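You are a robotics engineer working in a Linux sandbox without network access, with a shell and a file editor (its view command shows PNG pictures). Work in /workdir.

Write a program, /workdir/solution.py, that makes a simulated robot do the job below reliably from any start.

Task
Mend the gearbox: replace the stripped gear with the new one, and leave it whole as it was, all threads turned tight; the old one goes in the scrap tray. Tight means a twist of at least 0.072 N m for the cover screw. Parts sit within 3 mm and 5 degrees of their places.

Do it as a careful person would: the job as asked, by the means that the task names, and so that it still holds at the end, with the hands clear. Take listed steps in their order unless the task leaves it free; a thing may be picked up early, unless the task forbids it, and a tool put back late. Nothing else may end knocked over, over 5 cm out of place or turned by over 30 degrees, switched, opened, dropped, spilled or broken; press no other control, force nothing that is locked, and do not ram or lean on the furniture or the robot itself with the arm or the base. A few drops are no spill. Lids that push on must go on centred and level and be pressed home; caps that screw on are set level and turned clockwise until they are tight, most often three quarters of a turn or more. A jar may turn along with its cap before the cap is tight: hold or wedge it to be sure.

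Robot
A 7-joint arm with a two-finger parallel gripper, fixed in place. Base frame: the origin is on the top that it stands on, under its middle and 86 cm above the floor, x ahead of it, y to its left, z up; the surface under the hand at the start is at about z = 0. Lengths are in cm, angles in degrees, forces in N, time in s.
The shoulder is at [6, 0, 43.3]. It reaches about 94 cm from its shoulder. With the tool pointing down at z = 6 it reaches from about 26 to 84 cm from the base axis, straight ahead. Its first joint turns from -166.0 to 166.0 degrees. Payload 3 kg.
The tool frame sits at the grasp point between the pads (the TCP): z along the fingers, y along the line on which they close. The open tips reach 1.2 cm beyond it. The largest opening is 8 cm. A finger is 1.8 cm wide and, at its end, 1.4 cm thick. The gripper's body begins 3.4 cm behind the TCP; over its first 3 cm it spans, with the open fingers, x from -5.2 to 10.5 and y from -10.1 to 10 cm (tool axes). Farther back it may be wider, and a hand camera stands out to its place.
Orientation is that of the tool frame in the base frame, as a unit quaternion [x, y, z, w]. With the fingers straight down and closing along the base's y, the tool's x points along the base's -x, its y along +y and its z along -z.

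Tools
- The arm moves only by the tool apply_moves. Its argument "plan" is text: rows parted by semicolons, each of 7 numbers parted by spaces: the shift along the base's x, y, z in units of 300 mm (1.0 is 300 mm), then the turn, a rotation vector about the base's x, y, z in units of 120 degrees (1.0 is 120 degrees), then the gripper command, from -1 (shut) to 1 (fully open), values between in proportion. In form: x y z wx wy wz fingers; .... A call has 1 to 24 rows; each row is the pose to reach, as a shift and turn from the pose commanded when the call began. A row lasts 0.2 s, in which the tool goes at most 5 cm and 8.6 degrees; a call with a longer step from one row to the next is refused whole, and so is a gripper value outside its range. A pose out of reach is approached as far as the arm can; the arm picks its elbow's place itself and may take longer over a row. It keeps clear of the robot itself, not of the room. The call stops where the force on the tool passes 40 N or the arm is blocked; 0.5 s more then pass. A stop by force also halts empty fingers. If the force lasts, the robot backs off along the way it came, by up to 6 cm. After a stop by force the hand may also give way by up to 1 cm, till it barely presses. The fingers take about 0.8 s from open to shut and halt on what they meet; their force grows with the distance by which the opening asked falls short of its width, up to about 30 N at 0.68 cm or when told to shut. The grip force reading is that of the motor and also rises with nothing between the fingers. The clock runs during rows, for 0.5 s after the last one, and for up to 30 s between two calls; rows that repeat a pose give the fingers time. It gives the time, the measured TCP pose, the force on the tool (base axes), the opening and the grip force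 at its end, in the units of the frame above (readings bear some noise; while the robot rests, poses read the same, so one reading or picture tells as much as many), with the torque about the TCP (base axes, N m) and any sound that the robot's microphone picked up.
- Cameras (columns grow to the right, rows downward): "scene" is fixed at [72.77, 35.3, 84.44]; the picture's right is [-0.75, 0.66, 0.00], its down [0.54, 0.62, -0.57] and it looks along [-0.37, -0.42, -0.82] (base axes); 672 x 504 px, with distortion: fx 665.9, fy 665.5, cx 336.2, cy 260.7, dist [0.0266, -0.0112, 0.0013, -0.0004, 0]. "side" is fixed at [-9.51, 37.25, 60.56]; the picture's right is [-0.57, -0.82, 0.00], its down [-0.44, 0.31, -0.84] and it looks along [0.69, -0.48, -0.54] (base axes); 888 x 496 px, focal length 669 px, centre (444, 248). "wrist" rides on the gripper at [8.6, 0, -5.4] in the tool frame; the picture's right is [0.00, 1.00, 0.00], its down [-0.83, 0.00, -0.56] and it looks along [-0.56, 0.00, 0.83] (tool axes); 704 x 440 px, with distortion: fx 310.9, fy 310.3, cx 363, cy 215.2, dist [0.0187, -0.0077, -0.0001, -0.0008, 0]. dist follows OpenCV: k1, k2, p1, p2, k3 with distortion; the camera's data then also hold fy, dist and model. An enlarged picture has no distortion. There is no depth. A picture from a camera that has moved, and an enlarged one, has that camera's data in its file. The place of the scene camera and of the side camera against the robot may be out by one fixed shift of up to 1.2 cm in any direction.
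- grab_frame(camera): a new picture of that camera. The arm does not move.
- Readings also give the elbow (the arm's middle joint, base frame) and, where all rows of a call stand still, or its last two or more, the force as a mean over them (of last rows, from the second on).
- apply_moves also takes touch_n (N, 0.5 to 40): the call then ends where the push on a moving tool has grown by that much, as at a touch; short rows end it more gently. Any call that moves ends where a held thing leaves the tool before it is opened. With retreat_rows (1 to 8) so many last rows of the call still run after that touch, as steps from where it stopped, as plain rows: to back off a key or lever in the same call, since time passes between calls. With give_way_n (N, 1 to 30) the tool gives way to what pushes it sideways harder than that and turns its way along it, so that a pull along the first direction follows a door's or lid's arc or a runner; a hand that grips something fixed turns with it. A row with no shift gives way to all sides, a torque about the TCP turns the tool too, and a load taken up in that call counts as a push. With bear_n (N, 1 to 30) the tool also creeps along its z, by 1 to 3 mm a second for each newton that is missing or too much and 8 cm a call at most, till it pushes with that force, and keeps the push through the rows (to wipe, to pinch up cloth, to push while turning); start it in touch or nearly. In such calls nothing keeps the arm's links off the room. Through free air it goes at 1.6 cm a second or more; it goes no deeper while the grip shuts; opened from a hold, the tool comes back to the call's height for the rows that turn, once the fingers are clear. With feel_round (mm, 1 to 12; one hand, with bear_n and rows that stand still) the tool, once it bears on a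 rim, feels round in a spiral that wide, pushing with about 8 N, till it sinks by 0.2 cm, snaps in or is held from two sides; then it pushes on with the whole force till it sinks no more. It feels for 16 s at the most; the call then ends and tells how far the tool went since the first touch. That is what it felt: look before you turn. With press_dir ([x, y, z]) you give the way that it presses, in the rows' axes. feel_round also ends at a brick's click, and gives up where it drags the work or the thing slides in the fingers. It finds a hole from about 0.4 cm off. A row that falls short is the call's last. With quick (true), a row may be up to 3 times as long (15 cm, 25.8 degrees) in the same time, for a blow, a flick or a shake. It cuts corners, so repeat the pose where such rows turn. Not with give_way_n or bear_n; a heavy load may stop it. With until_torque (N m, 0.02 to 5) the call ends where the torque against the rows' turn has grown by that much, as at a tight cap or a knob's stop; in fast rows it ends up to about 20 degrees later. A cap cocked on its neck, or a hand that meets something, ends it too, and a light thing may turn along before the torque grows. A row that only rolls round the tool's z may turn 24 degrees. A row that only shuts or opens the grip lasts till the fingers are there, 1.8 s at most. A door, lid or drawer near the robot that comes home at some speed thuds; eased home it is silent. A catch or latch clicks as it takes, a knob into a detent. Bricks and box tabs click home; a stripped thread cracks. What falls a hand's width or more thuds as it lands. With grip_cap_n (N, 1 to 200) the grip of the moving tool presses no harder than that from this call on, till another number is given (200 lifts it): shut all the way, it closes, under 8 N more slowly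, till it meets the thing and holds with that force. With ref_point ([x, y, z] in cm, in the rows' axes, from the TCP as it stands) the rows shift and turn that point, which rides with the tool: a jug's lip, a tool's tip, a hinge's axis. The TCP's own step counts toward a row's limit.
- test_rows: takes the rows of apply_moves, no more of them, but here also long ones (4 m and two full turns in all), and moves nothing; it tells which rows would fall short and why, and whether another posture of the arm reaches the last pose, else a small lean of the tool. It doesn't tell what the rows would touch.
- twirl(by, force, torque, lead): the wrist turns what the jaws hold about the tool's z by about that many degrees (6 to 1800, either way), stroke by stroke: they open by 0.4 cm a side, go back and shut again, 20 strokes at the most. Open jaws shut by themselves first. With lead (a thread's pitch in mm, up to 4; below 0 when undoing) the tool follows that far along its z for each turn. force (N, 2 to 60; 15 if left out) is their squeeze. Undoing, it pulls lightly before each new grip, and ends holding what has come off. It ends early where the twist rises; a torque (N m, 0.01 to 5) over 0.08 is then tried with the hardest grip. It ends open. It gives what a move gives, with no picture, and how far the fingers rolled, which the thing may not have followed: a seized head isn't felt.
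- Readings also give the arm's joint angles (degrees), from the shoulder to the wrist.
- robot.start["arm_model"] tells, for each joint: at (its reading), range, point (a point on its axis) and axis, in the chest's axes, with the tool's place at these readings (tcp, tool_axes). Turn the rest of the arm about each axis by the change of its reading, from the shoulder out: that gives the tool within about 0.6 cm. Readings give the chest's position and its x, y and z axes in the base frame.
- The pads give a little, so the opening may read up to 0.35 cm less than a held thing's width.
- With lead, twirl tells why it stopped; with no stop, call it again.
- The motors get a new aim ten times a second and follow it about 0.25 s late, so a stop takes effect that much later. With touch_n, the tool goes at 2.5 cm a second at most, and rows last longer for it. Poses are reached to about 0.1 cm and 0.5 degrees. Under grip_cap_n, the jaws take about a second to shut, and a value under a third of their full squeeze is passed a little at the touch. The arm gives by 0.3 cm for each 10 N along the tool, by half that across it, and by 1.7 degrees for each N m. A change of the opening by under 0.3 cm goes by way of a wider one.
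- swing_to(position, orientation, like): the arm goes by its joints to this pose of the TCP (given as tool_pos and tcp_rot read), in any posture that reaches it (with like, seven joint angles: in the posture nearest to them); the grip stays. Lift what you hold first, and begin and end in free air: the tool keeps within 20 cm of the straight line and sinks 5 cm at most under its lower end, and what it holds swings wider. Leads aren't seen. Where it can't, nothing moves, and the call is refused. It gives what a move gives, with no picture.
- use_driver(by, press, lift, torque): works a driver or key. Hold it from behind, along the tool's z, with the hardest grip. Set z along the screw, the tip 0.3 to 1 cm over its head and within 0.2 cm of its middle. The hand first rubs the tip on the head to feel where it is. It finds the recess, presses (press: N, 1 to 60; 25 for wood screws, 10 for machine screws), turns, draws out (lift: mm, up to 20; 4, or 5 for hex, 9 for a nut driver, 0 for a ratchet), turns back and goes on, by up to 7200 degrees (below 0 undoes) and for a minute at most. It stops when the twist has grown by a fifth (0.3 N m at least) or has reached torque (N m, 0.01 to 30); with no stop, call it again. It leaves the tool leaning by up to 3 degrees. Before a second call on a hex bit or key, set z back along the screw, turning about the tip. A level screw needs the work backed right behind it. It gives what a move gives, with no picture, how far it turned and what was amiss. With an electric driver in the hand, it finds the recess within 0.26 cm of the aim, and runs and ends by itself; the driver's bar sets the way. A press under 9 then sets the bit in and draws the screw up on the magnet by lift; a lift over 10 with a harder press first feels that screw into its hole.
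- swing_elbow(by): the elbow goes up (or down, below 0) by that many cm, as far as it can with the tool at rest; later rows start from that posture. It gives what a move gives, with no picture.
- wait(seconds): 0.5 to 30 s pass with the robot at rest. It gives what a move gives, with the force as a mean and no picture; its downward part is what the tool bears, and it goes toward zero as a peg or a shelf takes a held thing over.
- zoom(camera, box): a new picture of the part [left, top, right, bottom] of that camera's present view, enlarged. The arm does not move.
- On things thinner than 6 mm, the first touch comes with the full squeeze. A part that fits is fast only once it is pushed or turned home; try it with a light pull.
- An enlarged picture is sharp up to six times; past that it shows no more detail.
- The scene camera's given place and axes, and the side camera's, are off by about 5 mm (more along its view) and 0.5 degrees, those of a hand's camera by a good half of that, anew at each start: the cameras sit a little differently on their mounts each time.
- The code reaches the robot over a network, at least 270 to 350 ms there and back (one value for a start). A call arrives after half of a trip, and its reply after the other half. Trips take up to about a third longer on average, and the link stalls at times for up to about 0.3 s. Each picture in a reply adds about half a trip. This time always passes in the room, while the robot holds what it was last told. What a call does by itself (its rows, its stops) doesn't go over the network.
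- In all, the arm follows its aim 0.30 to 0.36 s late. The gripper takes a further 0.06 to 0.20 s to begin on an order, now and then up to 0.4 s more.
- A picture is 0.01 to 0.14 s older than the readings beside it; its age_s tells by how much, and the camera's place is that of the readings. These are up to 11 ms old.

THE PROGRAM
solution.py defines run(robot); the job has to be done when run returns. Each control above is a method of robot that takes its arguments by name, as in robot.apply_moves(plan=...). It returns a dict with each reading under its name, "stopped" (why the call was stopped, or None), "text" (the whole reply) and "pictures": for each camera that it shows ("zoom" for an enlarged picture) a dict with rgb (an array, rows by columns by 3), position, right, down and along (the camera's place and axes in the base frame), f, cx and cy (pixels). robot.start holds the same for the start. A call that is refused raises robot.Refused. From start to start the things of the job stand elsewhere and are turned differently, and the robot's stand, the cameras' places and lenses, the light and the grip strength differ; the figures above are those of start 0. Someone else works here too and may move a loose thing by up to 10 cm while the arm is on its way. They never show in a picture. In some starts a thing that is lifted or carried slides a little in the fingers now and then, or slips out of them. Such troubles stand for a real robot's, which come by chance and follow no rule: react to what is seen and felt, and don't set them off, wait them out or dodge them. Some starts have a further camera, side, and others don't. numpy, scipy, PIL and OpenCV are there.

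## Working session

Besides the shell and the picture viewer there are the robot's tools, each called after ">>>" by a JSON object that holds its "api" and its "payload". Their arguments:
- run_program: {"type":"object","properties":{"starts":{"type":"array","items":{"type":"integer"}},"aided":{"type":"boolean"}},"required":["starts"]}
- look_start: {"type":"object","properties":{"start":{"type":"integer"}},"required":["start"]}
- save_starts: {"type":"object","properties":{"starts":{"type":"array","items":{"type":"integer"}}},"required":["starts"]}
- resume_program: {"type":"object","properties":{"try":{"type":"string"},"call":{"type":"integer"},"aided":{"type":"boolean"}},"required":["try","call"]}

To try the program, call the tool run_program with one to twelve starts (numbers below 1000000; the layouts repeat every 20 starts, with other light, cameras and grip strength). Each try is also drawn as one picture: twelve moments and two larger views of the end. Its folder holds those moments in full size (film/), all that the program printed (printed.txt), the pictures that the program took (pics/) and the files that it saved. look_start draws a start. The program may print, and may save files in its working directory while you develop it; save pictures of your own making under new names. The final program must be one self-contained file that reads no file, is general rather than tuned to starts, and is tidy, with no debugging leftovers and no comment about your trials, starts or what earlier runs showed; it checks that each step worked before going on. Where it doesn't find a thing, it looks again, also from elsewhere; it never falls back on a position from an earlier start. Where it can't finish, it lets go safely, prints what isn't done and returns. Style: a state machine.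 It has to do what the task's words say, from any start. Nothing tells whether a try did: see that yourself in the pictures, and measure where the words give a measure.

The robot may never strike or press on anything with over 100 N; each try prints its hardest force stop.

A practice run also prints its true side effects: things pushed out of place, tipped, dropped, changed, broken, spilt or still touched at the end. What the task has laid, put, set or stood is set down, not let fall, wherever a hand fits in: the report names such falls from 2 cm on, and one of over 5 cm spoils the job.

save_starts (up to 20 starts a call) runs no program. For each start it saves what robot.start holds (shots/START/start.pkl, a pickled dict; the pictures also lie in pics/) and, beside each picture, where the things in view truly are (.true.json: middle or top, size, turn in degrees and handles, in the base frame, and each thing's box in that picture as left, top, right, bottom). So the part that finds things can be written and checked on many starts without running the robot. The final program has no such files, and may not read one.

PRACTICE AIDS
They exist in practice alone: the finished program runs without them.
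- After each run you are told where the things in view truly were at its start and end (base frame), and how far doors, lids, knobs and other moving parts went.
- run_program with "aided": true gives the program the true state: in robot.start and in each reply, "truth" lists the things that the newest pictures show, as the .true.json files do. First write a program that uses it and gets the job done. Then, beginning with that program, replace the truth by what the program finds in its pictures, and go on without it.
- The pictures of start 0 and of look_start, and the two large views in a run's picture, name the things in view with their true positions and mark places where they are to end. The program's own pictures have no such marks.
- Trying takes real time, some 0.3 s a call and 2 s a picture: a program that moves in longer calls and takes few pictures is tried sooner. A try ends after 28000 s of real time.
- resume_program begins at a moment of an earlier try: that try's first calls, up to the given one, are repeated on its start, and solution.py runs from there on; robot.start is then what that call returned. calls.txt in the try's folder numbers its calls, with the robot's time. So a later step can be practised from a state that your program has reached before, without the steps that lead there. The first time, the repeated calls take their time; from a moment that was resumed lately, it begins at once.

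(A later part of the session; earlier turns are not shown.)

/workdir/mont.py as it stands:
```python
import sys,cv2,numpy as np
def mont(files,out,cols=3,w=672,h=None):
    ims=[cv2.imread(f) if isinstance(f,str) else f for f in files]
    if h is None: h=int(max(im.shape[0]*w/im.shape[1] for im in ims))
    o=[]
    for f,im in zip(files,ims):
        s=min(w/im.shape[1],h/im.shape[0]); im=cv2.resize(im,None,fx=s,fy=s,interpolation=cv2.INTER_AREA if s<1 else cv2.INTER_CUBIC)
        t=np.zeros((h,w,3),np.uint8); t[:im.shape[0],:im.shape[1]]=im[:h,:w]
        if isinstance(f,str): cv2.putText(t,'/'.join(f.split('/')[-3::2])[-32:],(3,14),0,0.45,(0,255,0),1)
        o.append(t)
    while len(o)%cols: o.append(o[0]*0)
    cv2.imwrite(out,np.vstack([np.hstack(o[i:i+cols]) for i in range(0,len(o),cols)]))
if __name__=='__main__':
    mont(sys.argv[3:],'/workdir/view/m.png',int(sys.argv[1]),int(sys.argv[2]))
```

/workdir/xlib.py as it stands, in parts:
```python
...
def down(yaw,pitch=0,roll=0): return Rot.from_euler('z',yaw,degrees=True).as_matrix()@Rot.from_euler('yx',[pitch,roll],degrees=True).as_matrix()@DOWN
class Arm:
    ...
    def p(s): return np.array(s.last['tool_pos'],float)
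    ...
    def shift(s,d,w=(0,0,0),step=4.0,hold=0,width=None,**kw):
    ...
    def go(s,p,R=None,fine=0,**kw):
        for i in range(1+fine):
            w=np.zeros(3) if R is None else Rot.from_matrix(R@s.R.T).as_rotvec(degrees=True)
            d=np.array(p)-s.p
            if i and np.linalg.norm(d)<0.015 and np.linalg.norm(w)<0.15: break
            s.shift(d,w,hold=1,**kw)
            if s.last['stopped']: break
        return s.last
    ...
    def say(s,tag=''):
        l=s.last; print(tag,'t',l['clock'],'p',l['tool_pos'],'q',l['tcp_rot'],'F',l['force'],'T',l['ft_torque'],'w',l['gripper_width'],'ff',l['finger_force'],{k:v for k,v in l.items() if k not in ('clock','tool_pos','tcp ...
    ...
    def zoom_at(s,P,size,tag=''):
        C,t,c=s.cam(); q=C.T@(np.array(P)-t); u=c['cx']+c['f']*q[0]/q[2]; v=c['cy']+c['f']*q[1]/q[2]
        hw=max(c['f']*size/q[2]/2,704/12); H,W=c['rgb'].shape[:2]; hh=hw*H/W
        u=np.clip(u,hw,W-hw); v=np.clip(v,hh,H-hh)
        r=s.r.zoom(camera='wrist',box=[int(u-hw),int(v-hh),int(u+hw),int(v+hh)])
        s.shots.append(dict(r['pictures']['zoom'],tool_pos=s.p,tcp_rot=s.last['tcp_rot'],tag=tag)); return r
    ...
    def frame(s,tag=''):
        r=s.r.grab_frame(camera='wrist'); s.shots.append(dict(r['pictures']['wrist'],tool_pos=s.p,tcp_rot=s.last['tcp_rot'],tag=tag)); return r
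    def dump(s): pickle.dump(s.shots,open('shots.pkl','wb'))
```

>>> {"api": "run_program", "payload": {"starts": [0], "aided": true}}

```text
start 0: the program ran to its end; ended at 204 s after 25 calls; force stops 0; side effects: gb screw0 is still touched; picture: runs/004_start0/film.png
truly, at the start (base frame, cm): black gear middle [53.7, -4.9, 6.4], turned 180.0 degrees; new gear middle [69.9, -0.4, 1.5], turned 180.0 degrees; brass output gear middle [47.8, -4.9, 8.4], turned 180.0 degrees; gearbox cover middle [50.9, -4.9, 8.9], turned 180.0 degrees; cover screw middle [58.2, -4.9, 8.2], turned -180.0 degrees; cover screw middle [43.6, -4.9, 8.2], turned -180.0 degrees; stripped gear middle [50.9, -4.9, 6.7], turned 180.0 degrees; scrap tray top [25.4, -10.6, 0.4], turned -172.0 degrees; leaflet middle [46.0, -32.2, 13.3], turned -171.0 degrees; scrap tray middle [25.4, -10.6, 1.3], turned -172.0 degrees; cross screwdriver middle [24.6, -0.7, 1.5], turned 175.0 degrees; black wall adapter middle [65.0, -55.3, 17.0], turned 180.0 degrees
truly, at the end (base frame, cm): black gear middle [53.7, -4.9, 6.4], turned 180.0 degrees; new gear middle [69.9, -0.4, 1.5], turned 180.0 degrees; brass output gear middle [47.8, -4.9, 8.4], turned 180.0 degrees; gearbox cover middle [50.9, -4.9, 8.9], turned -180.0 degrees; cover screw middle [58.2, -4.8, 9.2], turned -134.0 degrees; cover screw middle [43.6, -4.9, 8.2], turned -180.0 degrees; stripped gear middle [50.9, -4.9, 6.7], turned 180.0 degrees; scrap tray top [25.4, -10.6, 0.4], turned -172.0 degrees; leaflet middle [46.0, -32.2, 13.3], turned -171.0 degrees; cross screwdriver middle [24.6, -0.7, 1.5], turned 175.0 degrees; scrap tray middle [25.4, -10.6, 1.3], turned -172.0 degrees
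.1, -4.79, 10.23] q [0.0, 1.0, 0.0, 0.0] F [-0.5, -0.2, 0.0] T [-0.02, -0.01, 0.0] w 0.25 ff 0.0 {'stopped': "stopped in row 11: the force on the tool changed by as much as was asked; the commanded pose now lies on the row's line, as far along as the tool got", 'stopped in row 11': "the force on the tool changed by as much as was asked; the commanded pose now lies on the row's line, as far along as the tool got"}
 t 23.3 p [58.27, -4.97, 9.87] q [0.0, 1.0, 0.0, 0.0] F [-0.4, 0.3, 0.1] T [0.01, 0.01, -0.02] w 2.03 ff 0.0 {}
grip t 25.8 p [58.28, -4.9, 9.91] q [0.0, 1.0, 0.001, 0.0] F [0.3, 1.7, 0.8] T [0.01, 0.01, -0.04] w 0.78 ff 30.3 {'mean force': [-0.15, 1.96, 0.51]}
twirl t 94.0 p [58.14, -4.95, 10.18] q [0.909, 0.417, 0.003, 0.009] F [-0.2, -1.3, 0.1] T [0.01, -0.02, -0.01] w 1.5 ff 0.0 {'mean force': [0.16, -0.23, 0.05], 'fingers rolled': -950.0, 'strokes': 6}
clock: 94.0
tool_pos: [58.14, -4.95, 10.18]
tcp_rot: [0.909, 0.417, 0.003, 0.009]
force: [-0.2, -1.3, 0.1]
mean force: [0.16, -0.23, 0.05]
ft_torque: [0.01, -0.02, -0.01]
gripper_width: 1.5
finger_for
     cover screw [58.2, -4.9, 8.4] yaw 49.0 tilt 0 [7.6, 9.2]
     cover screw [43.6, -4.9, 8.2] yaw -180.0 tilt 0 [7.4, 9.0]
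     cross screwdriver [24.6, -0.7, 1.5] yaw 175.0 tilt 0 [0.0, 3.1]
twirl t 169.8 p [58.15, -4.88, 10.36] q [0.911, 0.413, 0.009, 0.012] F [-0.4, 0.0, -0.5] T [0.0, -0.04, -0.02] w 1.5 ff 0.0 {'mean force': [-0.1, -0.15, 0.03], 'fingers rolled': -900.0, 'strokes': 6}
clock: 169.8
tool_pos: [58.15, -4.88, 10.36]
tcp_rot: [0.911, 0.413, 0.009, 0.012]
force: [-0.4, 0.0, -0.5]
mean force: [-0.1, -0.15, 0.03]
ft_torque: [0.0, -0.04, -0.02]
gripper_width: 1.5
finger_for
     cover screw [58.2, -4.9, 8.6] yaw -133.0 tilt 0 [7.8, 9.4]
     cover screw [43.6, -4.9, 8.2] yaw -180.0 tilt 0 [7.4, 9.0]
     cross screwdriver [24.6, -0.7, 1.5] yaw 175.0 tilt 0 [0.0, 3.1]
twirl t 202.9 p [58.18, -4.79, 10.95] q [0.911, 0.411, 0.007, 0.011] F [-0.1, -0.8, -0.3] T [-0.02, 0.01, -0.02] w 0.81 ff 30.2 {'stopped': 'it has come off its thread and is still held', 'fingers rolled': -360.0, 'strokes': 3}
clock: 202.9
tool_pos: [58.18, -4.79, 10.95]
tcp_rot: [0.911, 0.411, 0.007, 0.011]
force: [-0.1, -0.8, -0.3]
ft_torque: [-0.02, 0.01, -0.02]
gripper_width: 0.81
finger_force: 30.2
joint angles: [-48.6
     cover screw [58.2, -4.8, 9.2] yaw -134.0 tilt 1 [8.4, 10.0]
     cover screw [43.6, -4.9, 8.2] yaw -180.0 tilt 0 [7.4, 9.0]
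     cross screwdriver [24.6, -0.7, 1.5] yaw 175.0 tilt 0 [0.0, 3.1]
```

```bash
cd /workdir; d=$(ls -d runs/* | tail -1); cat $d/printed.txt | cut -c1-400; python3 mont.py 3 600 $(ls $d/pics/*zoom.png)
```

```text
 t 6.9 p [55.62, -4.86, 11.11] q [0.0, 1.0, 0.0, -0.001] F [0.5, -0.1, 0.5] T [-0.02, 0.0, 0.01] w 0.24 ff 0.0 {}
   STOP: stopped in row 12: the force on the tool changed by as much as was asked; the commanded pose now lies on the row's line, as far along as the tool got
touch cover t 10.3 p [55.47, -4.78, 9.82] q [0.0, 1.0, 0.0, 0.0] F [-0.4, 0.1, 1.1] T [-0.03, -0.02, 0.0] w 0.24 ff 0.0 {'stopped': "stopped in row 12: the force on the tool changed by as much as was asked; the commanded pose now lies on the row's line, as far along as the tool got", 'stopped in row 12': "the force on the tool changed by as much as was asked; the commanded pose now lies on the row
clock: 10.3
tool_pos: [55.47, -4.78, 9.82]
tcp_rot: [0.0, 1.0, 0.0, 0.0]
force: [-0.4, 0.1, 1.1]
ft_torque: [-0.03, -0.02, 0.0]
gripper_width: 0.24
finger_force: 0.0
joint angles: [15.0, 33.6, -15.7, 132.7, 31.1, 17.0, -28.1]
elbow: [29.89, 4.29, 65.14]
joints allow a turn about the tool's z of: [17
 t 14.3 p [58.13, -4.88, 11.17] q [0.0, 1.0, 0.0, 0.0] F [-1.1, -0.3, 0.9] T [0.03, -0.01, -0.03] w 0.24 ff 0.0 {}
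   STOP: stopped in row 11: the force on the tool changed by as much as was asked; the commanded pose now lies on the row's line, as far along as the tool got
touch screw t 17.3 p [58.1, -4.79, 10.23] q [0.0, 1.0, 0.0, 0.0] F [-0.5, -0.2, 0.0] T [-0.02, -0.01, 0.0] w 0.25 ff 0.0 {'stopped': "stopped in row 11: the force on the tool changed by as much as was asked; the commanded pose now lies on the row's line, as far along as the tool got", 'stopped in row 11': "the force on the tool changed by as much as was asked; the commanded pose now lies on the ro
 t 23.3 p [58.27, -4.97, 9.87] q [0.0, 1.0, 0.0, 0.0] F [-0.4, 0.3, 0.1] T [0.01, 0.01, -0.02] w 2.03 ff 0.0 {}
grip t 25.8 p [58.28, -4.9, 9.91] q [0.0, 1.0, 0.001, 0.0] F [0.3, 1.7, 0.8] T [0.01, 0.01, -0.04] w 0.78 ff 30.3 {'mean force': [-0.15, 1.96, 0.51]}
twirl t 94.0 p [58.14, -4.95, 10.18] q [0.909, 0.417, 0.003, 0.009] F [-0.2, -1.3, 0.1] T [0.01, -0.02, -0.01] w 1.5 ff 0.0 {'mean force': [0.16, -0.23, 0.05], 'fingers rolled': -950.0, 'strokes': 6}
clock: 94.0
tool_pos: [58.14, -4.95, 10.18]
tcp_rot: [0.909, 0.417, 0.003, 0.009]
force: [-0.2, -1.3, 0.1]
mean force: [0.16, -0.23, 0.05]
ft_torque: [0.01, -0.02, -0.01]
gripper_width: 1.5
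finger_for
     cover screw [58.2, -4.9, 8.4] yaw 49.0 tilt 0 [7.6, 9.2]
     cover screw [43.6, -4.9, 8.2] yaw -180.0 tilt 0 [7.4, 9.0]
     cross screwdriver [24.6, -0.7, 1.5] yaw 175.0 tilt 0 [0.0, 3.1]
twirl t 169.8 p [58.15, -4.88, 10.36] q [0.911, 0.413, 0.009, 0.012] F [-0.4, 0.0, -0.5] T [0.0, -0.04, -0.02] w 1.5 ff 0.0 {'mean force': [-0.1, -0.15, 0.03], 'fingers rolled': -900.0, 'strokes': 6}
clock: 169.8
tool_pos: [58.15, -4.88, 10.36]
tcp_rot: [0.911, 0.413, 0.009, 0.012]
force: [-0.4, 0.0, -0.5]
mean force: [-0.1, -0.15, 0.03]
ft_torque: [0.0, -0.04, -0.02]
gripper_width: 1.5
finger_for
     cover screw [58.2, -4.9, 8.6] yaw -133.0 tilt 0 [7.8, 9.4]
     cover screw [43.6, -4.9, 8.2] yaw -180.0 tilt 0 [7.4, 9.0]
     cross screwdriver [24.6, -0.7, 1.5] yaw 175.0 tilt 0 [0.0, 3.1]
twirl t 202.9 p [58.18, -4.79, 10.95] q [0.911, 0.411, 0.007, 0.011] F [-0.1, -0.8, -0.3] T [-0.02, 0.01, -0.02] w 0.81 ff 30.2 {'stopped': 'it has come off its thread and is still held', 'fingers rolled': -360.0, 'strokes': 3}
clock: 202.9
tool_pos: [58.18, -4.79, 10.95]
tcp_rot: [0.911, 0.411, 0.007, 0.011]
force: [-0.1, -0.8, -0.3]
ft_torque: [-0.02, 0.01, -0.02]
gripper_width: 0.81
finger_force: 30.2
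joint angles: [-48.6
     cover screw [58.2, -4.8, 9.2] yaw -134.0 tilt 1 [8.4, 10.0]
     cover screw [43.6, -4.9, 8.2] yaw -180.0 tilt 0 [7.4, 9.0]
     cross screwdriver [24.6, -0.7, 1.5] yaw 175.0 tilt 0 [0.0, 3.1]
```

View /workdir/view/m.png

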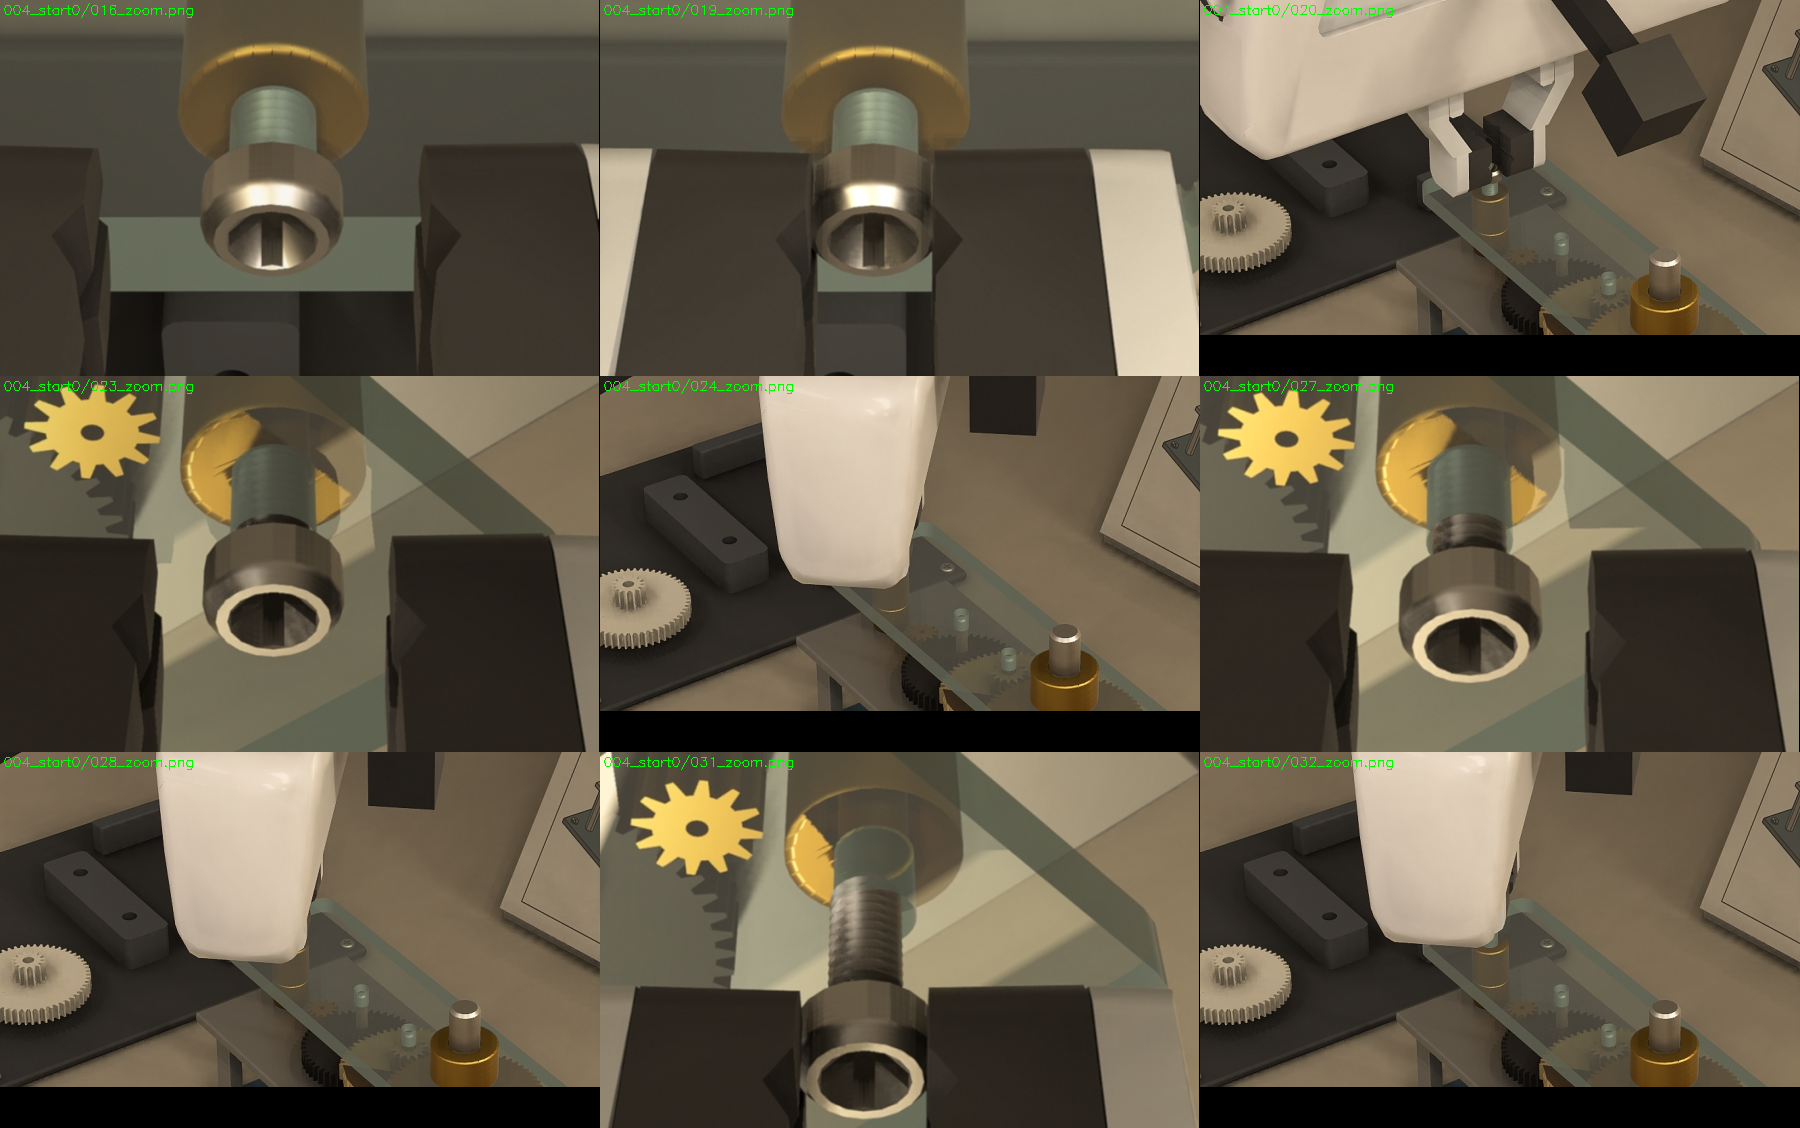

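```bash
cd /workdir
cat > e.py <<'E'
def run(robot):
    a=Arm(robot)
    T={t['name']:t for t in robot.start['truth'] if 'centre' in t}
    G=np.array(T['stripped gear']['centre']); G[2]=0; psi=round((T['stripped gear']['yaw']+180)%360); psi=psi-360 if psi>180 else psi
    Rg=Rot.from_euler('z',psi,degrees=True).as_matrix(); W=lambda u,v,z:G+Rg@[u,v,z]
    a.go([*a.p[:2],36],down(0)); a.go(W(0,0,34),down(psi)); a.frame('over')
    def view(P,s,yaw,pitch,size,tag):
        R=down(psi+yaw,pitch); p=P-R@(np.array([8.6,0,-5.4])+s*np.array([-.56,0,.83]))
        a.go(p,R); a.say(tag); a.frame(tag); a.zoom_at(P,size,tag)
    for yaw,pitch in ((0,0),(80,0),(80,20),(0,20),(-80,20),(-80,0)): view(W(0,0,5),21,yaw,pitch,28,'box')
    for yaw,pitch in ((-80,0),(-80,20),(0,20),(0,0),(60,0)): view(W(22,0,1),20,yaw,pitch,28,'mat')
    a.dump()
    a.go(W(0,0,16),down(psi)); 
    rng=np.random.default_rng(0); c=np.zeros(3); p0=a.p
    for d in [(0,0,0)]*2+[(.04,0,0)]*6+[(-.04,0,0)]*6+[(0,.04,0)]*6+[(0,-.04,0)]*6+[(0,0,-.1)]*6:
        a.shift(d,hold=1); c+=d; print(c,a.p-p0,Rot.from_matrix(a.R@down(psi).T).as_rotvec(degrees=True))
E
cat xlib.py e.py > solution.py
```

```text
(no output)
```

>>> {"api": "run_program", "payload": {"starts": [0,5,7,12], "aided": true}}

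```text
start 0: the program ran to its end; ended at 94 s after 69 calls; force stops 0; side effects: none; picture: runs/005_start0/film.png
truly, at the start (base frame, cm): black gear middle [53.7, -4.9, 6.4], turned 180.0 degrees; new gear middle [69.9, -0.4, 1.5], turned 180.0 degrees; brass output gear middle [47.8, -4.9, 8.4], turned 180.0 degrees; gearbox cover middle [50.9, -4.9, 8.9], turned 180.0 degrees; cover screw middle [58.2, -4.9, 8.2], turned -180.0 degrees; cover screw middle [43.6, -4.9, 8.2], turned -180.0 degrees; stripped gear middle [50.9, -4.9, 6.7], turned 180.0 degrees; scrap tray top [25.4, -10.6, 0.4], turned -172.0 degrees; leaflet middle [46.0, -32.2, 13.3], turned -171.0 degrees; scrap tray middle [25.4, -10.6, 1.3], turned -172.0 degrees; cross screwdriver middle [24.6, -0.7, 1.5], turned 175.0 degrees; black wall adapter middle [65.0, -55.3, 17.0], turned 180.0 degrees
truly, at the end (base frame, cm): black gear middle [53.7, -4.9, 6.4], turned 180.0 degrees; new gear middle [69.9, -0.4, 1.5], turned 180.0 degrees; brass output gear middle [47.8, -4.9, 8.4], turned 180.0 degrees; gearbox cover middle [50.9, -4.9, 8.9], turned 180.0 degrees; cover screw middle [58.2, -4.9, 8.2], turned -180.0 degrees; cover screw middle [43.6, -4.9, 8.2], turned -180.0 degrees; stripped gear middle [50.9, -4.9, 6.7], turned 180.0 degrees; scrap tray top [25.4, -10.6, 0.4], turned -172.0 degrees; leaflet middle [46.0, -32.2, 13.3], turned -171.0 degrees; cross screwdriver middle [24.6, -0.7, 1.5], turned 175.0 degrees; scrap tray middle [25.4, -10.6, 1.3], turned -172.0 degrees
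, -2.22, 12.45] q [0.642, 0.767, -0.003, -0.002] F [0.1, 0.5, -0.8] T [0.01, 0.02, -0.02] w 7.98 ff 0.1 {}
mat t 32.8 p [73.06, -6.21, 12.1] q [0.633, 0.755, 0.11, -0.132] F [0.1, 0.6, -0.7] T [0.01, 0.01, -0.02] w 7.98 ff 0.1 {}
mat t 37.3 p [74.43, -5.18, 12.51] q [0.0, 0.984, 0.001, -0.177] F [0.2, 0.0, -0.4] T [0.0, -0.02, -0.02] w 7.98 ff 0.1 {}
mat t 40.3 p [70.41, -4.83, 12.1] q [0.002, 1.0, 0.002, 0.003] F [0.2, 0.7, -0.7] T [-0.01, 0.0, 0.0] w 7.98 ff 0.1 {}
mat t 44.2 p [71.52, -7.23, 12.27] q [-0.501, 0.866, 0.0, -0.001] F [1.1, 0.0, -0.2] T [0.0, -0.02, 0.01] w 7.98 ff 0.0 {}
[0. 0. 0.] [ 0.02 -0.01 -0.01] [-0.229 -0.115  0.   ]
[0. 0. 0.] [ 0.02 -0.01 -0.01] [-0.229 -0.115  0.   ]
[0.04 0.   0.  ] [ 0.09  0.06 -0.14] [-0.229 -0.115  0.   ]
[0.08 0.   0.  ] [ 0.16  0.14 -0.14] [-0.229 -0.115  0.   ]
[0.12 0.   0.  ] [ 0.16  0.13 -0.13] [-0.229 -0.115  0.   ]
[0.16 0.   0.  ] [ 0.22  0.22 -0.14] [-0.229 -0.115  0.   ]
[0.2 0.  0. ] [ 0.28  0.29 -0.14] [-0.229 -0.115  0.   ]
[0.24 0.   0.  ] [ 0.35  0.2  -0.16] [-0.229 -0.115  0.   ]
[0.2 0.  0. ] [ 0.29  0.3  -0.06] [-0.229 -0.115  0.   ]
[0.16 0.   0.  ] [ 0.29  0.29 -0.06] [-0.229 -0.115  0.   ]
[0.12 0.   0.  ] [ 0.22  0.23 -0.04] [-0.229 -0.115  0.   ]
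[0.08 0.   0.  ] [ 0.16  0.27 -0.05] [-0.229 -0.115  0.   ]
[0.04 0.   0.  ] [ 0.16  0.26 -0.06] [-0.229 -0.115  0.   ]
[-0.  0.  0.] [ 0.07  0.19 -0.07] [-0.229 -0.115  0.   ]
[-0.    0.04  0.  ] [ 0.08  0.2  -0.07] [-0.229 -0.115  0.   ]
[-0.    0.08  0.  ] [ 0.06  0.31 -0.09] [-0.229 -0.115  0.   ]
[-0.    0.12  0.  ] [ 0.06  0.31 -0.09] [-0.229 -0.115  0.   ]
[-0.    0.16  0.  ] [0.12 0.39 0.01] [-0.229 -0.115  0.   ]
[-0.   0.2  0. ] [0.04 0.44 0.01] [-0.229 -0.115  0.   ]
[-0.    0.24  0.  ] [ 0.1   0.52 -0.01] [-0.229 -0.115  0.   ]
[-0.   0.2  0. ] [0.03 0.41 0.  ] [-0.229 -0.115  0.   ]
[-0.    0.16  0.  ] [ 0.11  0.37 -0.01] [-0.229 -0.115  0.   ]
[-0.    0.12  0.  ] [0.11 0.37 0.  ] [-0.229 -0.115  0.   ]
[-0.    0.08  0.  ] [0.11 0.37 0.  ] [-0.229 -0.115  0.   ]
[-0.    0.04  0.  ] [0.11 0.37 0.  ] [-0.229 -0.115  0.   ]
[-0. -0.  0.] [ 0.12  0.24 -0.01] [-0.229 -0.115  0.   ]
[-0.  -0.  -0.1] [ 0.12  0.24 -0.14] [-0.229 -0.115  0.   ]
[-0.  -0.  -0.2] [ 0.11  0.24 -0.21] [-0.229 -0.115  0.   ]
[-0.  -0.  -0.3] [ 0.11  0.24 -0.44] [-0.229 -0.115  0.   ]
[-0.  -0.  -0.4] [ 0.18  0.3  -0.54] [-0.229 -0.115  0.   ]
[-0.  -0.  -0.5] [ 0.18  0.3  -0.53] [-0.229 -0.115  0.   ]
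[-0.  -0.  -0.6] [ 0.17  0.3  -0.64] [-0.229 -0.115  0.   ]

start 5: the program ran to its end; ended at 93 s after 69 calls; force stops 0; side effects: none; picture: runs/005_start5/film.png
truly, at the start (base frame, cm): black gear middle [38.7, -4.9, 6.4], turned 180.0 degrees; new gear middle [54.9, -0.4, 1.5], turned 180.0 degrees; brass output gear middle [32.8, -4.9, 8.4], turned 180.0 degrees; gearbox cover middle [35.9, -4.9, 8.9], turned 180.0 degrees; cover screw middle [43.2, -4.9, 8.2], turned 180.0 degrees; cover screw middle [28.6, -4.9, 8.2], turned 180.0 degrees; stripped gear middle [35.9, -4.9, 6.7], turned 180.0 degrees; scrap tray top [23.4, -13.8, 0.4], turned 160.0 degrees; cross screwdriver middle [23.1, 2.6, 1.5], turned -147.0 degrees; scrap tray middle [23.4, -13.8, 1.3], turned 160.0 degrees
truly, at the end (base frame, cm): black gear middle [38.7, -4.9, 6.4], turned 180.0 degrees; new gear middle [54.9, -0.4, 1.5], turned 180.0 degrees; brass output gear middle [32.8, -4.9, 8.4], turned 180.0 degrees; gearbox cover middle [35.9, -4.9, 8.9], turned 180.0 degrees; cover screw middle [43.2, -4.9, 8.2], turned 180.0 degrees; cover screw middle [28.6, -4.9, 8.2], turned 180.0 degrees; stripped gear middle [35.9, -4.9, 6.7], turned 180.0 degrees; scrap tray top [23.4, -13.8, 0.4], turned 160.0 degrees; cross screwdriver middle [23.1, 2.6, 1.5], turned -147.0 degrees; scrap tray middle [23.4, -13.8, 1.3], turned 160.0 degrees; leaflet middle [37.1, -34.9, 13.3], turned 177.0 degrees
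 30.1 p [57.35, -2.26, 12.15] q [0.643, 0.766, 0.002, -0.001] F [1.0, 0.0, -0.4] T [0.02, -0.01, -0.01] w 8.02 ff 0.1 {}
mat t 33.0 p [58.19, -6.28, 12.43] q [0.632, 0.756, 0.109, -0.132] F [-0.2, 0.0, 0.3] T [0.0, 0.0, -0.02] w 8.02 ff 0.1 {}
mat t 37.2 p [59.22, -4.93, 12.36] q [-0.002, 0.985, -0.001, -0.174] F [0.5, 0.8, -0.2] T [-0.02, 0.01, 0.0] w 8.02 ff 0.0 {}
mat t 40.1 p [55.36, -4.94, 12.17] q [0.001, 1.0, 0.002, -0.002] F [0.1, -0.3, 0.2] T [0.0, 0.0, 0.0] w 8.02 ff 0.0 {}
mat t 43.9 p [56.63, -7.16, 12.18] q [-0.498, 0.867, 0.001, 0.0] F [-0.1, -0.8, -0.5] T [-0.02, -0.01, -0.01] w 8.02 ff 0.1 {}
[0. 0. 0.] [ 0.02 -0.01  0.  ] [ 0.115 -0.229  0.115]
[0. 0. 0.] [ 0.02 -0.01  0.  ] [ 0.115 -0.229  0.115]
[0.04 0.   0.  ] [ 0.02 -0.01  0.  ] [ 0.115 -0.229  0.115]
[0.08 0.   0.  ] [0.07 0.09 0.  ] [ 0.115 -0.229  0.115]
[0.12 0.   0.  ] [0.15 0.   0.1 ] [ 0.115 -0.229  0.115]
[0.16 0.   0.  ] [0.15 0.   0.1 ] [ 0.115 -0.229  0.115]
[0.2 0.  0. ] [ 0.21 -0.08  0.07] [ 0.115 -0.229  0.115]
[0.24 0.   0.  ] [0.29 0.   0.07] [ 0.115 -0.229  0.115]
[0.2 0.  0. ] [0.13 0.   0.07] [ 0.115 -0.229  0.115]
[0.16 0.   0.  ] [ 0.13 -0.01  0.07] [ 0.115 -0.229  0.115]
[0.12 0.   0.  ] [ 0.13 -0.01  0.07] [ 0.115 -0.229  0.115]
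[0.08 0.   0.  ] [0.06 0.06 0.09] [ 0.115 -0.229  0.115]
[0.04 0.   0.  ] [0.06 0.06 0.09] [ 0.115 -0.229  0.115]
[-0.  0.  0.] [-0.02 -0.01 -0.03] [ 0.115 -0.229  0.115]
[-0.    0.04  0.  ] [-0.02 -0.01  0.08] [ 0.115 -0.229  0.115]
[-0.    0.08  0.  ] [0.01 0.14 0.05] [ 0.115 -0.229  0.115]
[-0.    0.12  0.  ] [0.01 0.14 0.05] [ 0.115 -0.229  0.115]
[-0.    0.16  0.  ] [0.01 0.14 0.05] [ 0.115 -0.229  0.115]
[-0.   0.2  0. ] [0.   0.29 0.08] [ 0.115 -0.229  0.115]
[-0.    0.24  0.  ] [0.   0.29 0.07] [ 0.115 -0.229  0.115]
[-0.   0.2  0. ] [0.   0.29 0.07] [ 0.115 -0.229  0.115]
[-0.    0.16  0.  ] [-0.08  0.21  0.07] [ 0.115 -0.229  0.115]
[-0.    0.12  0.  ] [-0.08  0.21  0.07] [ 0.115 -0.229  0.115]
[-0.    0.08  0.  ] [-0.01  0.14  0.07] [ 0.115 -0.229  0.115]
[-0.    0.04  0.  ] [-0.07  0.1   0.04] [ 0.115 -0.229  0.115]
[-0. -0.  0.] [-0.01  0.02  0.04] [ 0.115 -0.229  0.115]
[-0.  -0.  -0.1] [-0.03 -0.01 -0.04] [ 0.115 -0.229  0.115]
[-0.  -0.  -0.2] [-0.03  0.   -0.04] [ 0.115 -0.229  0.115]
[-0.  -0.  -0.3] [-0.07  0.05 -0.24] [ 0.115 -0.229  0.115]
[-0.  -0.  -0.4] [-0.06  0.05 -0.34] [ 0.115 -0.229  0.115]
[-0.  -0.  -0.5] [-0.06  0.05 -0.34] [ 0.115 -0.229  0.115]
[-0.  -0.  -0.6] [-0.02  0.   -0.52] [ 0.115 -0.229  0.115]

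start 7: the program ran to its end; ended at 96 s after 69 calls; force stops 0; side effects: none; picture: runs/005_start7/film.png
truly, at the start (base frame, cm): black gear middle [4.9, 58.7, 6.4], turned -90.0 degrees; new gear middle [0.4, 74.9, 1.5], turned -90.0 degrees; brass output gear middle [4.9, 52.8, 8.4], turned -90.0 degrees; gearbox cover middle [4.9, 55.9, 8.9], turned -90.0 degrees; cover screw middle [4.9, 63.2, 8.2], turned -90.0 degrees; cover screw middle [4.9, 48.6, 8.2], turned -90.0 degrees; stripped gear middle [4.9, 55.9, 6.7], turned -90.0 degrees; scrap tray top [8.0, 32.1, 0.4], turned -90.0 degrees; scrap tray middle [8.0, 32.1, 1.3], turned -90.0 degrees; leaflet middle [28.7, 51.9, 13.3], turned -92.0 degrees; cross screwdriver middle [-6.9, 34.7, 1.5], turned -113.0 degrees
truly, at the end (base frame, cm): black gear middle [4.9, 58.7, 6.4], turned -90.0 degrees; new gear middle [0.4, 74.9, 1.5], turned -90.0 degrees; brass output gear middle [4.9, 52.8, 8.4], turned -90.0 degrees; gearbox cover middle [4.9, 55.9, 8.9], turned -90.0 degrees; cover screw middle [4.9, 63.2, 8.2], turned -90.0 degrees; cover screw middle [4.9, 48.6, 8.2], turned -90.0 degrees; stripped gear middle [4.9, 55.9, 6.7], turned -90.0 degrees; scrap tray top [8.0, 32.1, 0.4], turned -90.0 degrees; leaflet middle [28.7, 51.9, 13.3], turned -92.0 degrees; cross screwdriver middle [-6.9, 34.7, 1.5], turned -113.0 degrees; scrap tray middle [8.0, 32.1, 1.3], turned -90.0 degrees
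2.42] q [-0.086, 0.981, -0.017, -0.171] F [-0.4, -0.7, -0.6] T [-0.01, -0.02, 0.02] w 8.01 ff 0.0 {}
mat t 36.5 p [6.28, 78.15, 12.42] q [-0.096, 0.98, -0.018, -0.171] F [0.6, -0.2, 1.2] T [0.01, -0.01, -0.01] w 8.01 ff 0.0 {'out of reach, approached as far as the arm can': 'row 1 (row 1: the arm is stretched; short by 0.3 cm and 7.0 degrees)'}
mat t 41.0 p [4.78, 75.24, 12.25] q [0.708, -0.706, 0.003, 0.002] F [-1.1, -0.6, 0.0] T [0.01, 0.01, 0.02] w 8.01 ff 0.2 {}
mat t 45.0 p [7.1, 76.67, 12.03] q [0.966, -0.258, -0.002, 0.0] F [0.0, 0.4, -0.5] T [0.01, 0.01, 0.02] w 8.01 ff 0.0 {}
[0. 0. 0.] [0.   0.01 0.01] [ 0.162 -0.162  0.081]
[0. 0. 0.] [0.   0.01 0.01] [ 0.162 -0.162  0.081]
[0.04 0.   0.  ] [0.   0.01 0.01] [ 0.162 -0.162  0.081]
[0.08 0.   0.  ] [ 0.09 -0.04  0.02] [ 0.162 -0.162  0.   ]
[0.12 0.   0.  ] [ 0.08 -0.04  0.01] [ 0.162 -0.162  0.081]
[0.16 0.   0.  ] [0.2  0.03 0.02] [ 0.162 -0.162  0.   ]
[0.2 0.  0. ] [0.2  0.03 0.02] [ 0.162 -0.162  0.081]
[0.24 0.   0.  ] [ 0.24 -0.07  0.  ] [ 0.162 -0.162  0.   ]
[0.2 0.  0. ] [ 0.23 -0.06  0.  ] [ 0.162 -0.162  0.081]
[0.16 0.   0.  ] [ 0.24 -0.07  0.  ] [ 0.162 -0.162  0.081]
[0.12 0.   0.  ] [ 0.15 -0.15 -0.01] [ 0.162 -0.162  0.081]
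[0.08 0.   0.  ] [ 0.1  -0.02 -0.11] [ 0.162 -0.162  0.081]
[0.04 0.   0.  ] [ 0.1  -0.02 -0.11] [ 0.162 -0.162  0.081]
[-0.  0.  0.] [ 0.03 -0.07 -0.02] [ 0.162 -0.162  0.081]
[-0.    0.04  0.  ] [ 0.04 -0.07 -0.02] [ 0.162 -0.162  0.081]
[-0.    0.08  0.  ] [-0.02  0.02 -0.03] [ 0.162 -0.162  0.081]
[-0.    0.12  0.  ] [ 0.07  0.07 -0.05] [ 0.162 -0.162  0.   ]
[-0.    0.16  0.  ] [ 0.07  0.07 -0.05] [ 0.162 -0.162  0.081]
[-0.   0.2  0. ] [ 0.03  0.14 -0.03] [ 0.162 -0.162  0.   ]
[-0.    0.24  0.  ] [ 0.04  0.13 -0.03] [ 0.162 -0.162  0.081]
[-0.   0.2  0. ] [ 0.04  0.13 -0.03] [ 0.162 -0.162  0.081]
[-0.    0.16  0.  ] [ 0.04  0.13 -0.03] [ 0.162 -0.162  0.081]
[-0.    0.12  0.  ] [ 0.04  0.13 -0.03] [ 0.162 -0.162  0.081]
[-0.    0.08  0.  ] [-0.01 -0.01 -0.04] [ 0.162 -0.162  0.081]
[-0.    0.04  0.  ] [-0.01 -0.01 -0.04] [ 0.162 -0.162  0.081]
[-0. -0.  0.] [-0.01 -0.01 -0.04] [ 0.162 -0.162  0.081]
[-0.  -0.  -0.1] [ 0.02 -0.06 -0.2 ] [ 0.162 -0.162  0.081]
[-0.  -0.  -0.2] [ 0.02 -0.06 -0.2 ] [ 0.162 -0.162  0.081]
[-0.  -0.  -0.3] [ 0.01 -0.04 -0.42] [ 0.162 -0.162  0.081]
[-0.  -0.  -0.4] [ 0.04 -0.06 -0.53] [ 0.162 -0.162  0.081]
[-0.  -0.  -0.5] [-0.05 -0.07 -0.61] [ 0.162 -0.162  0.081]
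[-0.  -0.  -0.6] [ 0.07 -0.05 -0.7 ] [ 0.162 -0.162  0.   ]

start 12: the program ran to its end; ended at 89 s after 69 calls; force stops 0; side effects: none; picture: runs/005_start12/film.png
truly, at the start (base frame, cm): black gear middle [58.7, -4.9, 6.4], turned 180.0 degrees; new gear middle [74.9, -0.4, 1.5], turned 180.0 degrees; brass output gear middle [52.8, -4.9, 8.4], turned 180.0 degrees; gearbox cover middle [55.9, -4.9, 8.9], turned 180.0 degrees; cover screw middle [63.2, -4.9, 8.2], turned 180.0 degrees; cover screw middle [48.6, -4.9, 8.2], turned 180.0 degrees; stripped gear middle [55.9, -4.9, 6.7], turned 180.0 degrees; scrap tray top [39.3, -10.6, 0.4], turned -2.0 degrees; cross screwdriver middle [34.2, 9.2, 1.5], turned 171.0 degrees
truly, at the end (base frame, cm): black gear middle [58.7, -4.9, 6.4], turned 180.0 degrees; new gear middle [74.9, -0.4, 1.5], turned 180.0 degrees; brass output gear middle [52.8, -4.9, 8.4], turned 180.0 degrees; gearbox cover middle [55.9, -4.9, 8.9], turned 180.0 degrees; cover screw middle [63.2, -4.9, 8.2], turned 180.0 degrees; cover screw middle [48.6, -4.9, 8.2], turned 180.0 degrees; stripped gear middle [55.9, -4.9, 6.7], turned 180.0 degrees; scrap tray top [39.3, -10.6, 0.4], turned -2.0 degrees; scrap tray middle [39.3, -10.6, 1.3], turned -2.0 degrees; leaflet middle [62.9, -28.8, 13.3], turned 177.0 degrees; cross screwdriver middle [34.2, 9.2, 1.5], turned 171.0 degrees
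-6.25, 12.38] q [0.633, 0.755, 0.112, -0.131] F [0.8, 0.8, 0.0] T [0.0, 0.02, -0.01] w 7.97 ff 0.1 {}
mat t 34.6 p [78.77, -5.36, 12.47] q [0.199, 0.964, 0.036, -0.171] F [-0.5, -0.6, 0.3] T [-0.01, 0.0, -0.01] w 7.97 ff 0.0 {'out of reach, approached as far as the arm can': 'row 8 (row 8: the arm is stretched; short by 0.3 cm and 7.0 degrees)'}
mat t 37.7 p [75.31, -4.91, 12.17] q [-0.001, 1.0, -0.001, 0.002] F [0.1, 0.6, 0.1] T [0.02, -0.02, 0.01] w 7.97 ff 0.0 {}
mat t 41.4 p [76.6, -7.22, 12.16] q [-0.499, 0.866, -0.002, -0.001] F [0.5, -0.1, 0.2] T [0.04, 0.0, 0.04] w 7.97 ff 0.0 {}
[0. 0. 0.] [ 0.   -0.01 -0.02] [-0.115  0.     0.115]
[0. 0. 0.] [ 0.   -0.01 -0.02] [-0.115  0.     0.115]
[0.04 0.   0.  ] [ 0.   -0.01 -0.02] [-0.115  0.     0.115]
[0.08 0.   0.  ] [ 0.03 -0.09 -0.02] [-0.115  0.     0.115]
[0.12 0.   0.  ] [ 0.1  -0.06 -0.02] [-0.115  0.     0.115]
[0.16 0.   0.  ] [ 0.19 -0.01 -0.01] [-0.115  0.     0.115]
[0.2 0.  0. ] [ 0.2  -0.01  0.09] [-0.115  0.     0.115]
[0.24 0.   0.  ] [ 0.32 -0.07  0.08] [-0.115  0.     0.115]
[0.2 0.  0. ] [ 0.32 -0.07  0.08] [-0.115  0.     0.115]
[0.16 0.   0.  ] [ 0.32 -0.07  0.08] [-0.115  0.     0.115]
[0.12 0.   0.  ] [ 0.23 -0.03  0.08] [-0.115  0.     0.115]
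[0.08 0.   0.  ] [ 0.15 -0.09 -0.03] [-0.115  0.     0.   ]
[0.04 0.   0.  ] [ 0.17 -0.08 -0.01] [-0.115  0.     0.115]
[-0.  0.  0.] [ 0.04 -0.02  0.02] [-0.115  0.     0.115]
[-0.    0.04  0.  ] [ 0.13  0.01 -0.01] [-0.115  0.     0.115]
[-0.    0.08  0.  ] [ 0.12 -0.01  0.  ] [-0.115  0.     0.115]
[-0.    0.12  0.  ] [ 0.12 -0.01  0.  ] [-0.115  0.     0.115]
[-0.    0.16  0.  ] [0.07 0.1  0.  ] [-0.115  0.     0.115]
[-0.   0.2  0. ] [0.07 0.1  0.  ] [-0.115  0.     0.115]
[-0.    0.24  0.  ] [0.12 0.19 0.01] [-0.115  0.     0.115]
[-0.   0.2  0. ] [0.01 0.17 0.02] [-0.115  0.     0.115]
[-0.    0.16  0.  ] [0.06 0.08 0.01] [-0.115  0.     0.115]
[-0.    0.12  0.  ] [0.06 0.08 0.01] [-0.115  0.     0.115]
[-0.    0.08  0.  ] [-0.02  0.04  0.  ] [-0.115  0.     0.115]
[-0.    0.04  0.  ] [-0.02  0.04  0.  ] [-0.115  0.     0.115]
[-0. -0.  0.] [ 0.06 -0.07  0.01] [-0.115  0.     0.115]
[-0.  -0.  -0.1] [ 0.05 -0.06 -0.09] [-0.115  0.     0.115]
[-0.  -0.  -0.2] [ 0.06 -0.06 -0.22] [-0.115  0.     0.115]
[-0.  -0.  -0.3] [ 0.06 -0.05 -0.31] [-0.115  0.     0.115]
[-0.  -0.  -0.4] [ 0.05 -0.05 -0.41] [-0.115  0.     0.115]
[-0.  -0.  -0.5] [ 0.05 -0.06 -0.55] [-0.115  0.     0.   ]
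[-0.  -0.  -0.6] [ 0.11 -0.03 -0.59] [-0.115  0.     0.   ]
```

```bash
cd /workdir; ls runs; tail -32 runs/005*/printed.txt; for d in runs/00[5-8]*; do grep -c STOP $d/printed.txt; done
```

```text
002_start0
003_start0
004_start0
005_start0
005_start12
005_start5
005_start7
0
0
0
0tail: option used in invalid context -- 3
```

```bash
cd /workdir; python3 mont.py 3 660 $(ls runs/005_start0/pics/*zoom.png | sed -n '1,4p;6,7p;9,11p')
```

```text
(no output)
```

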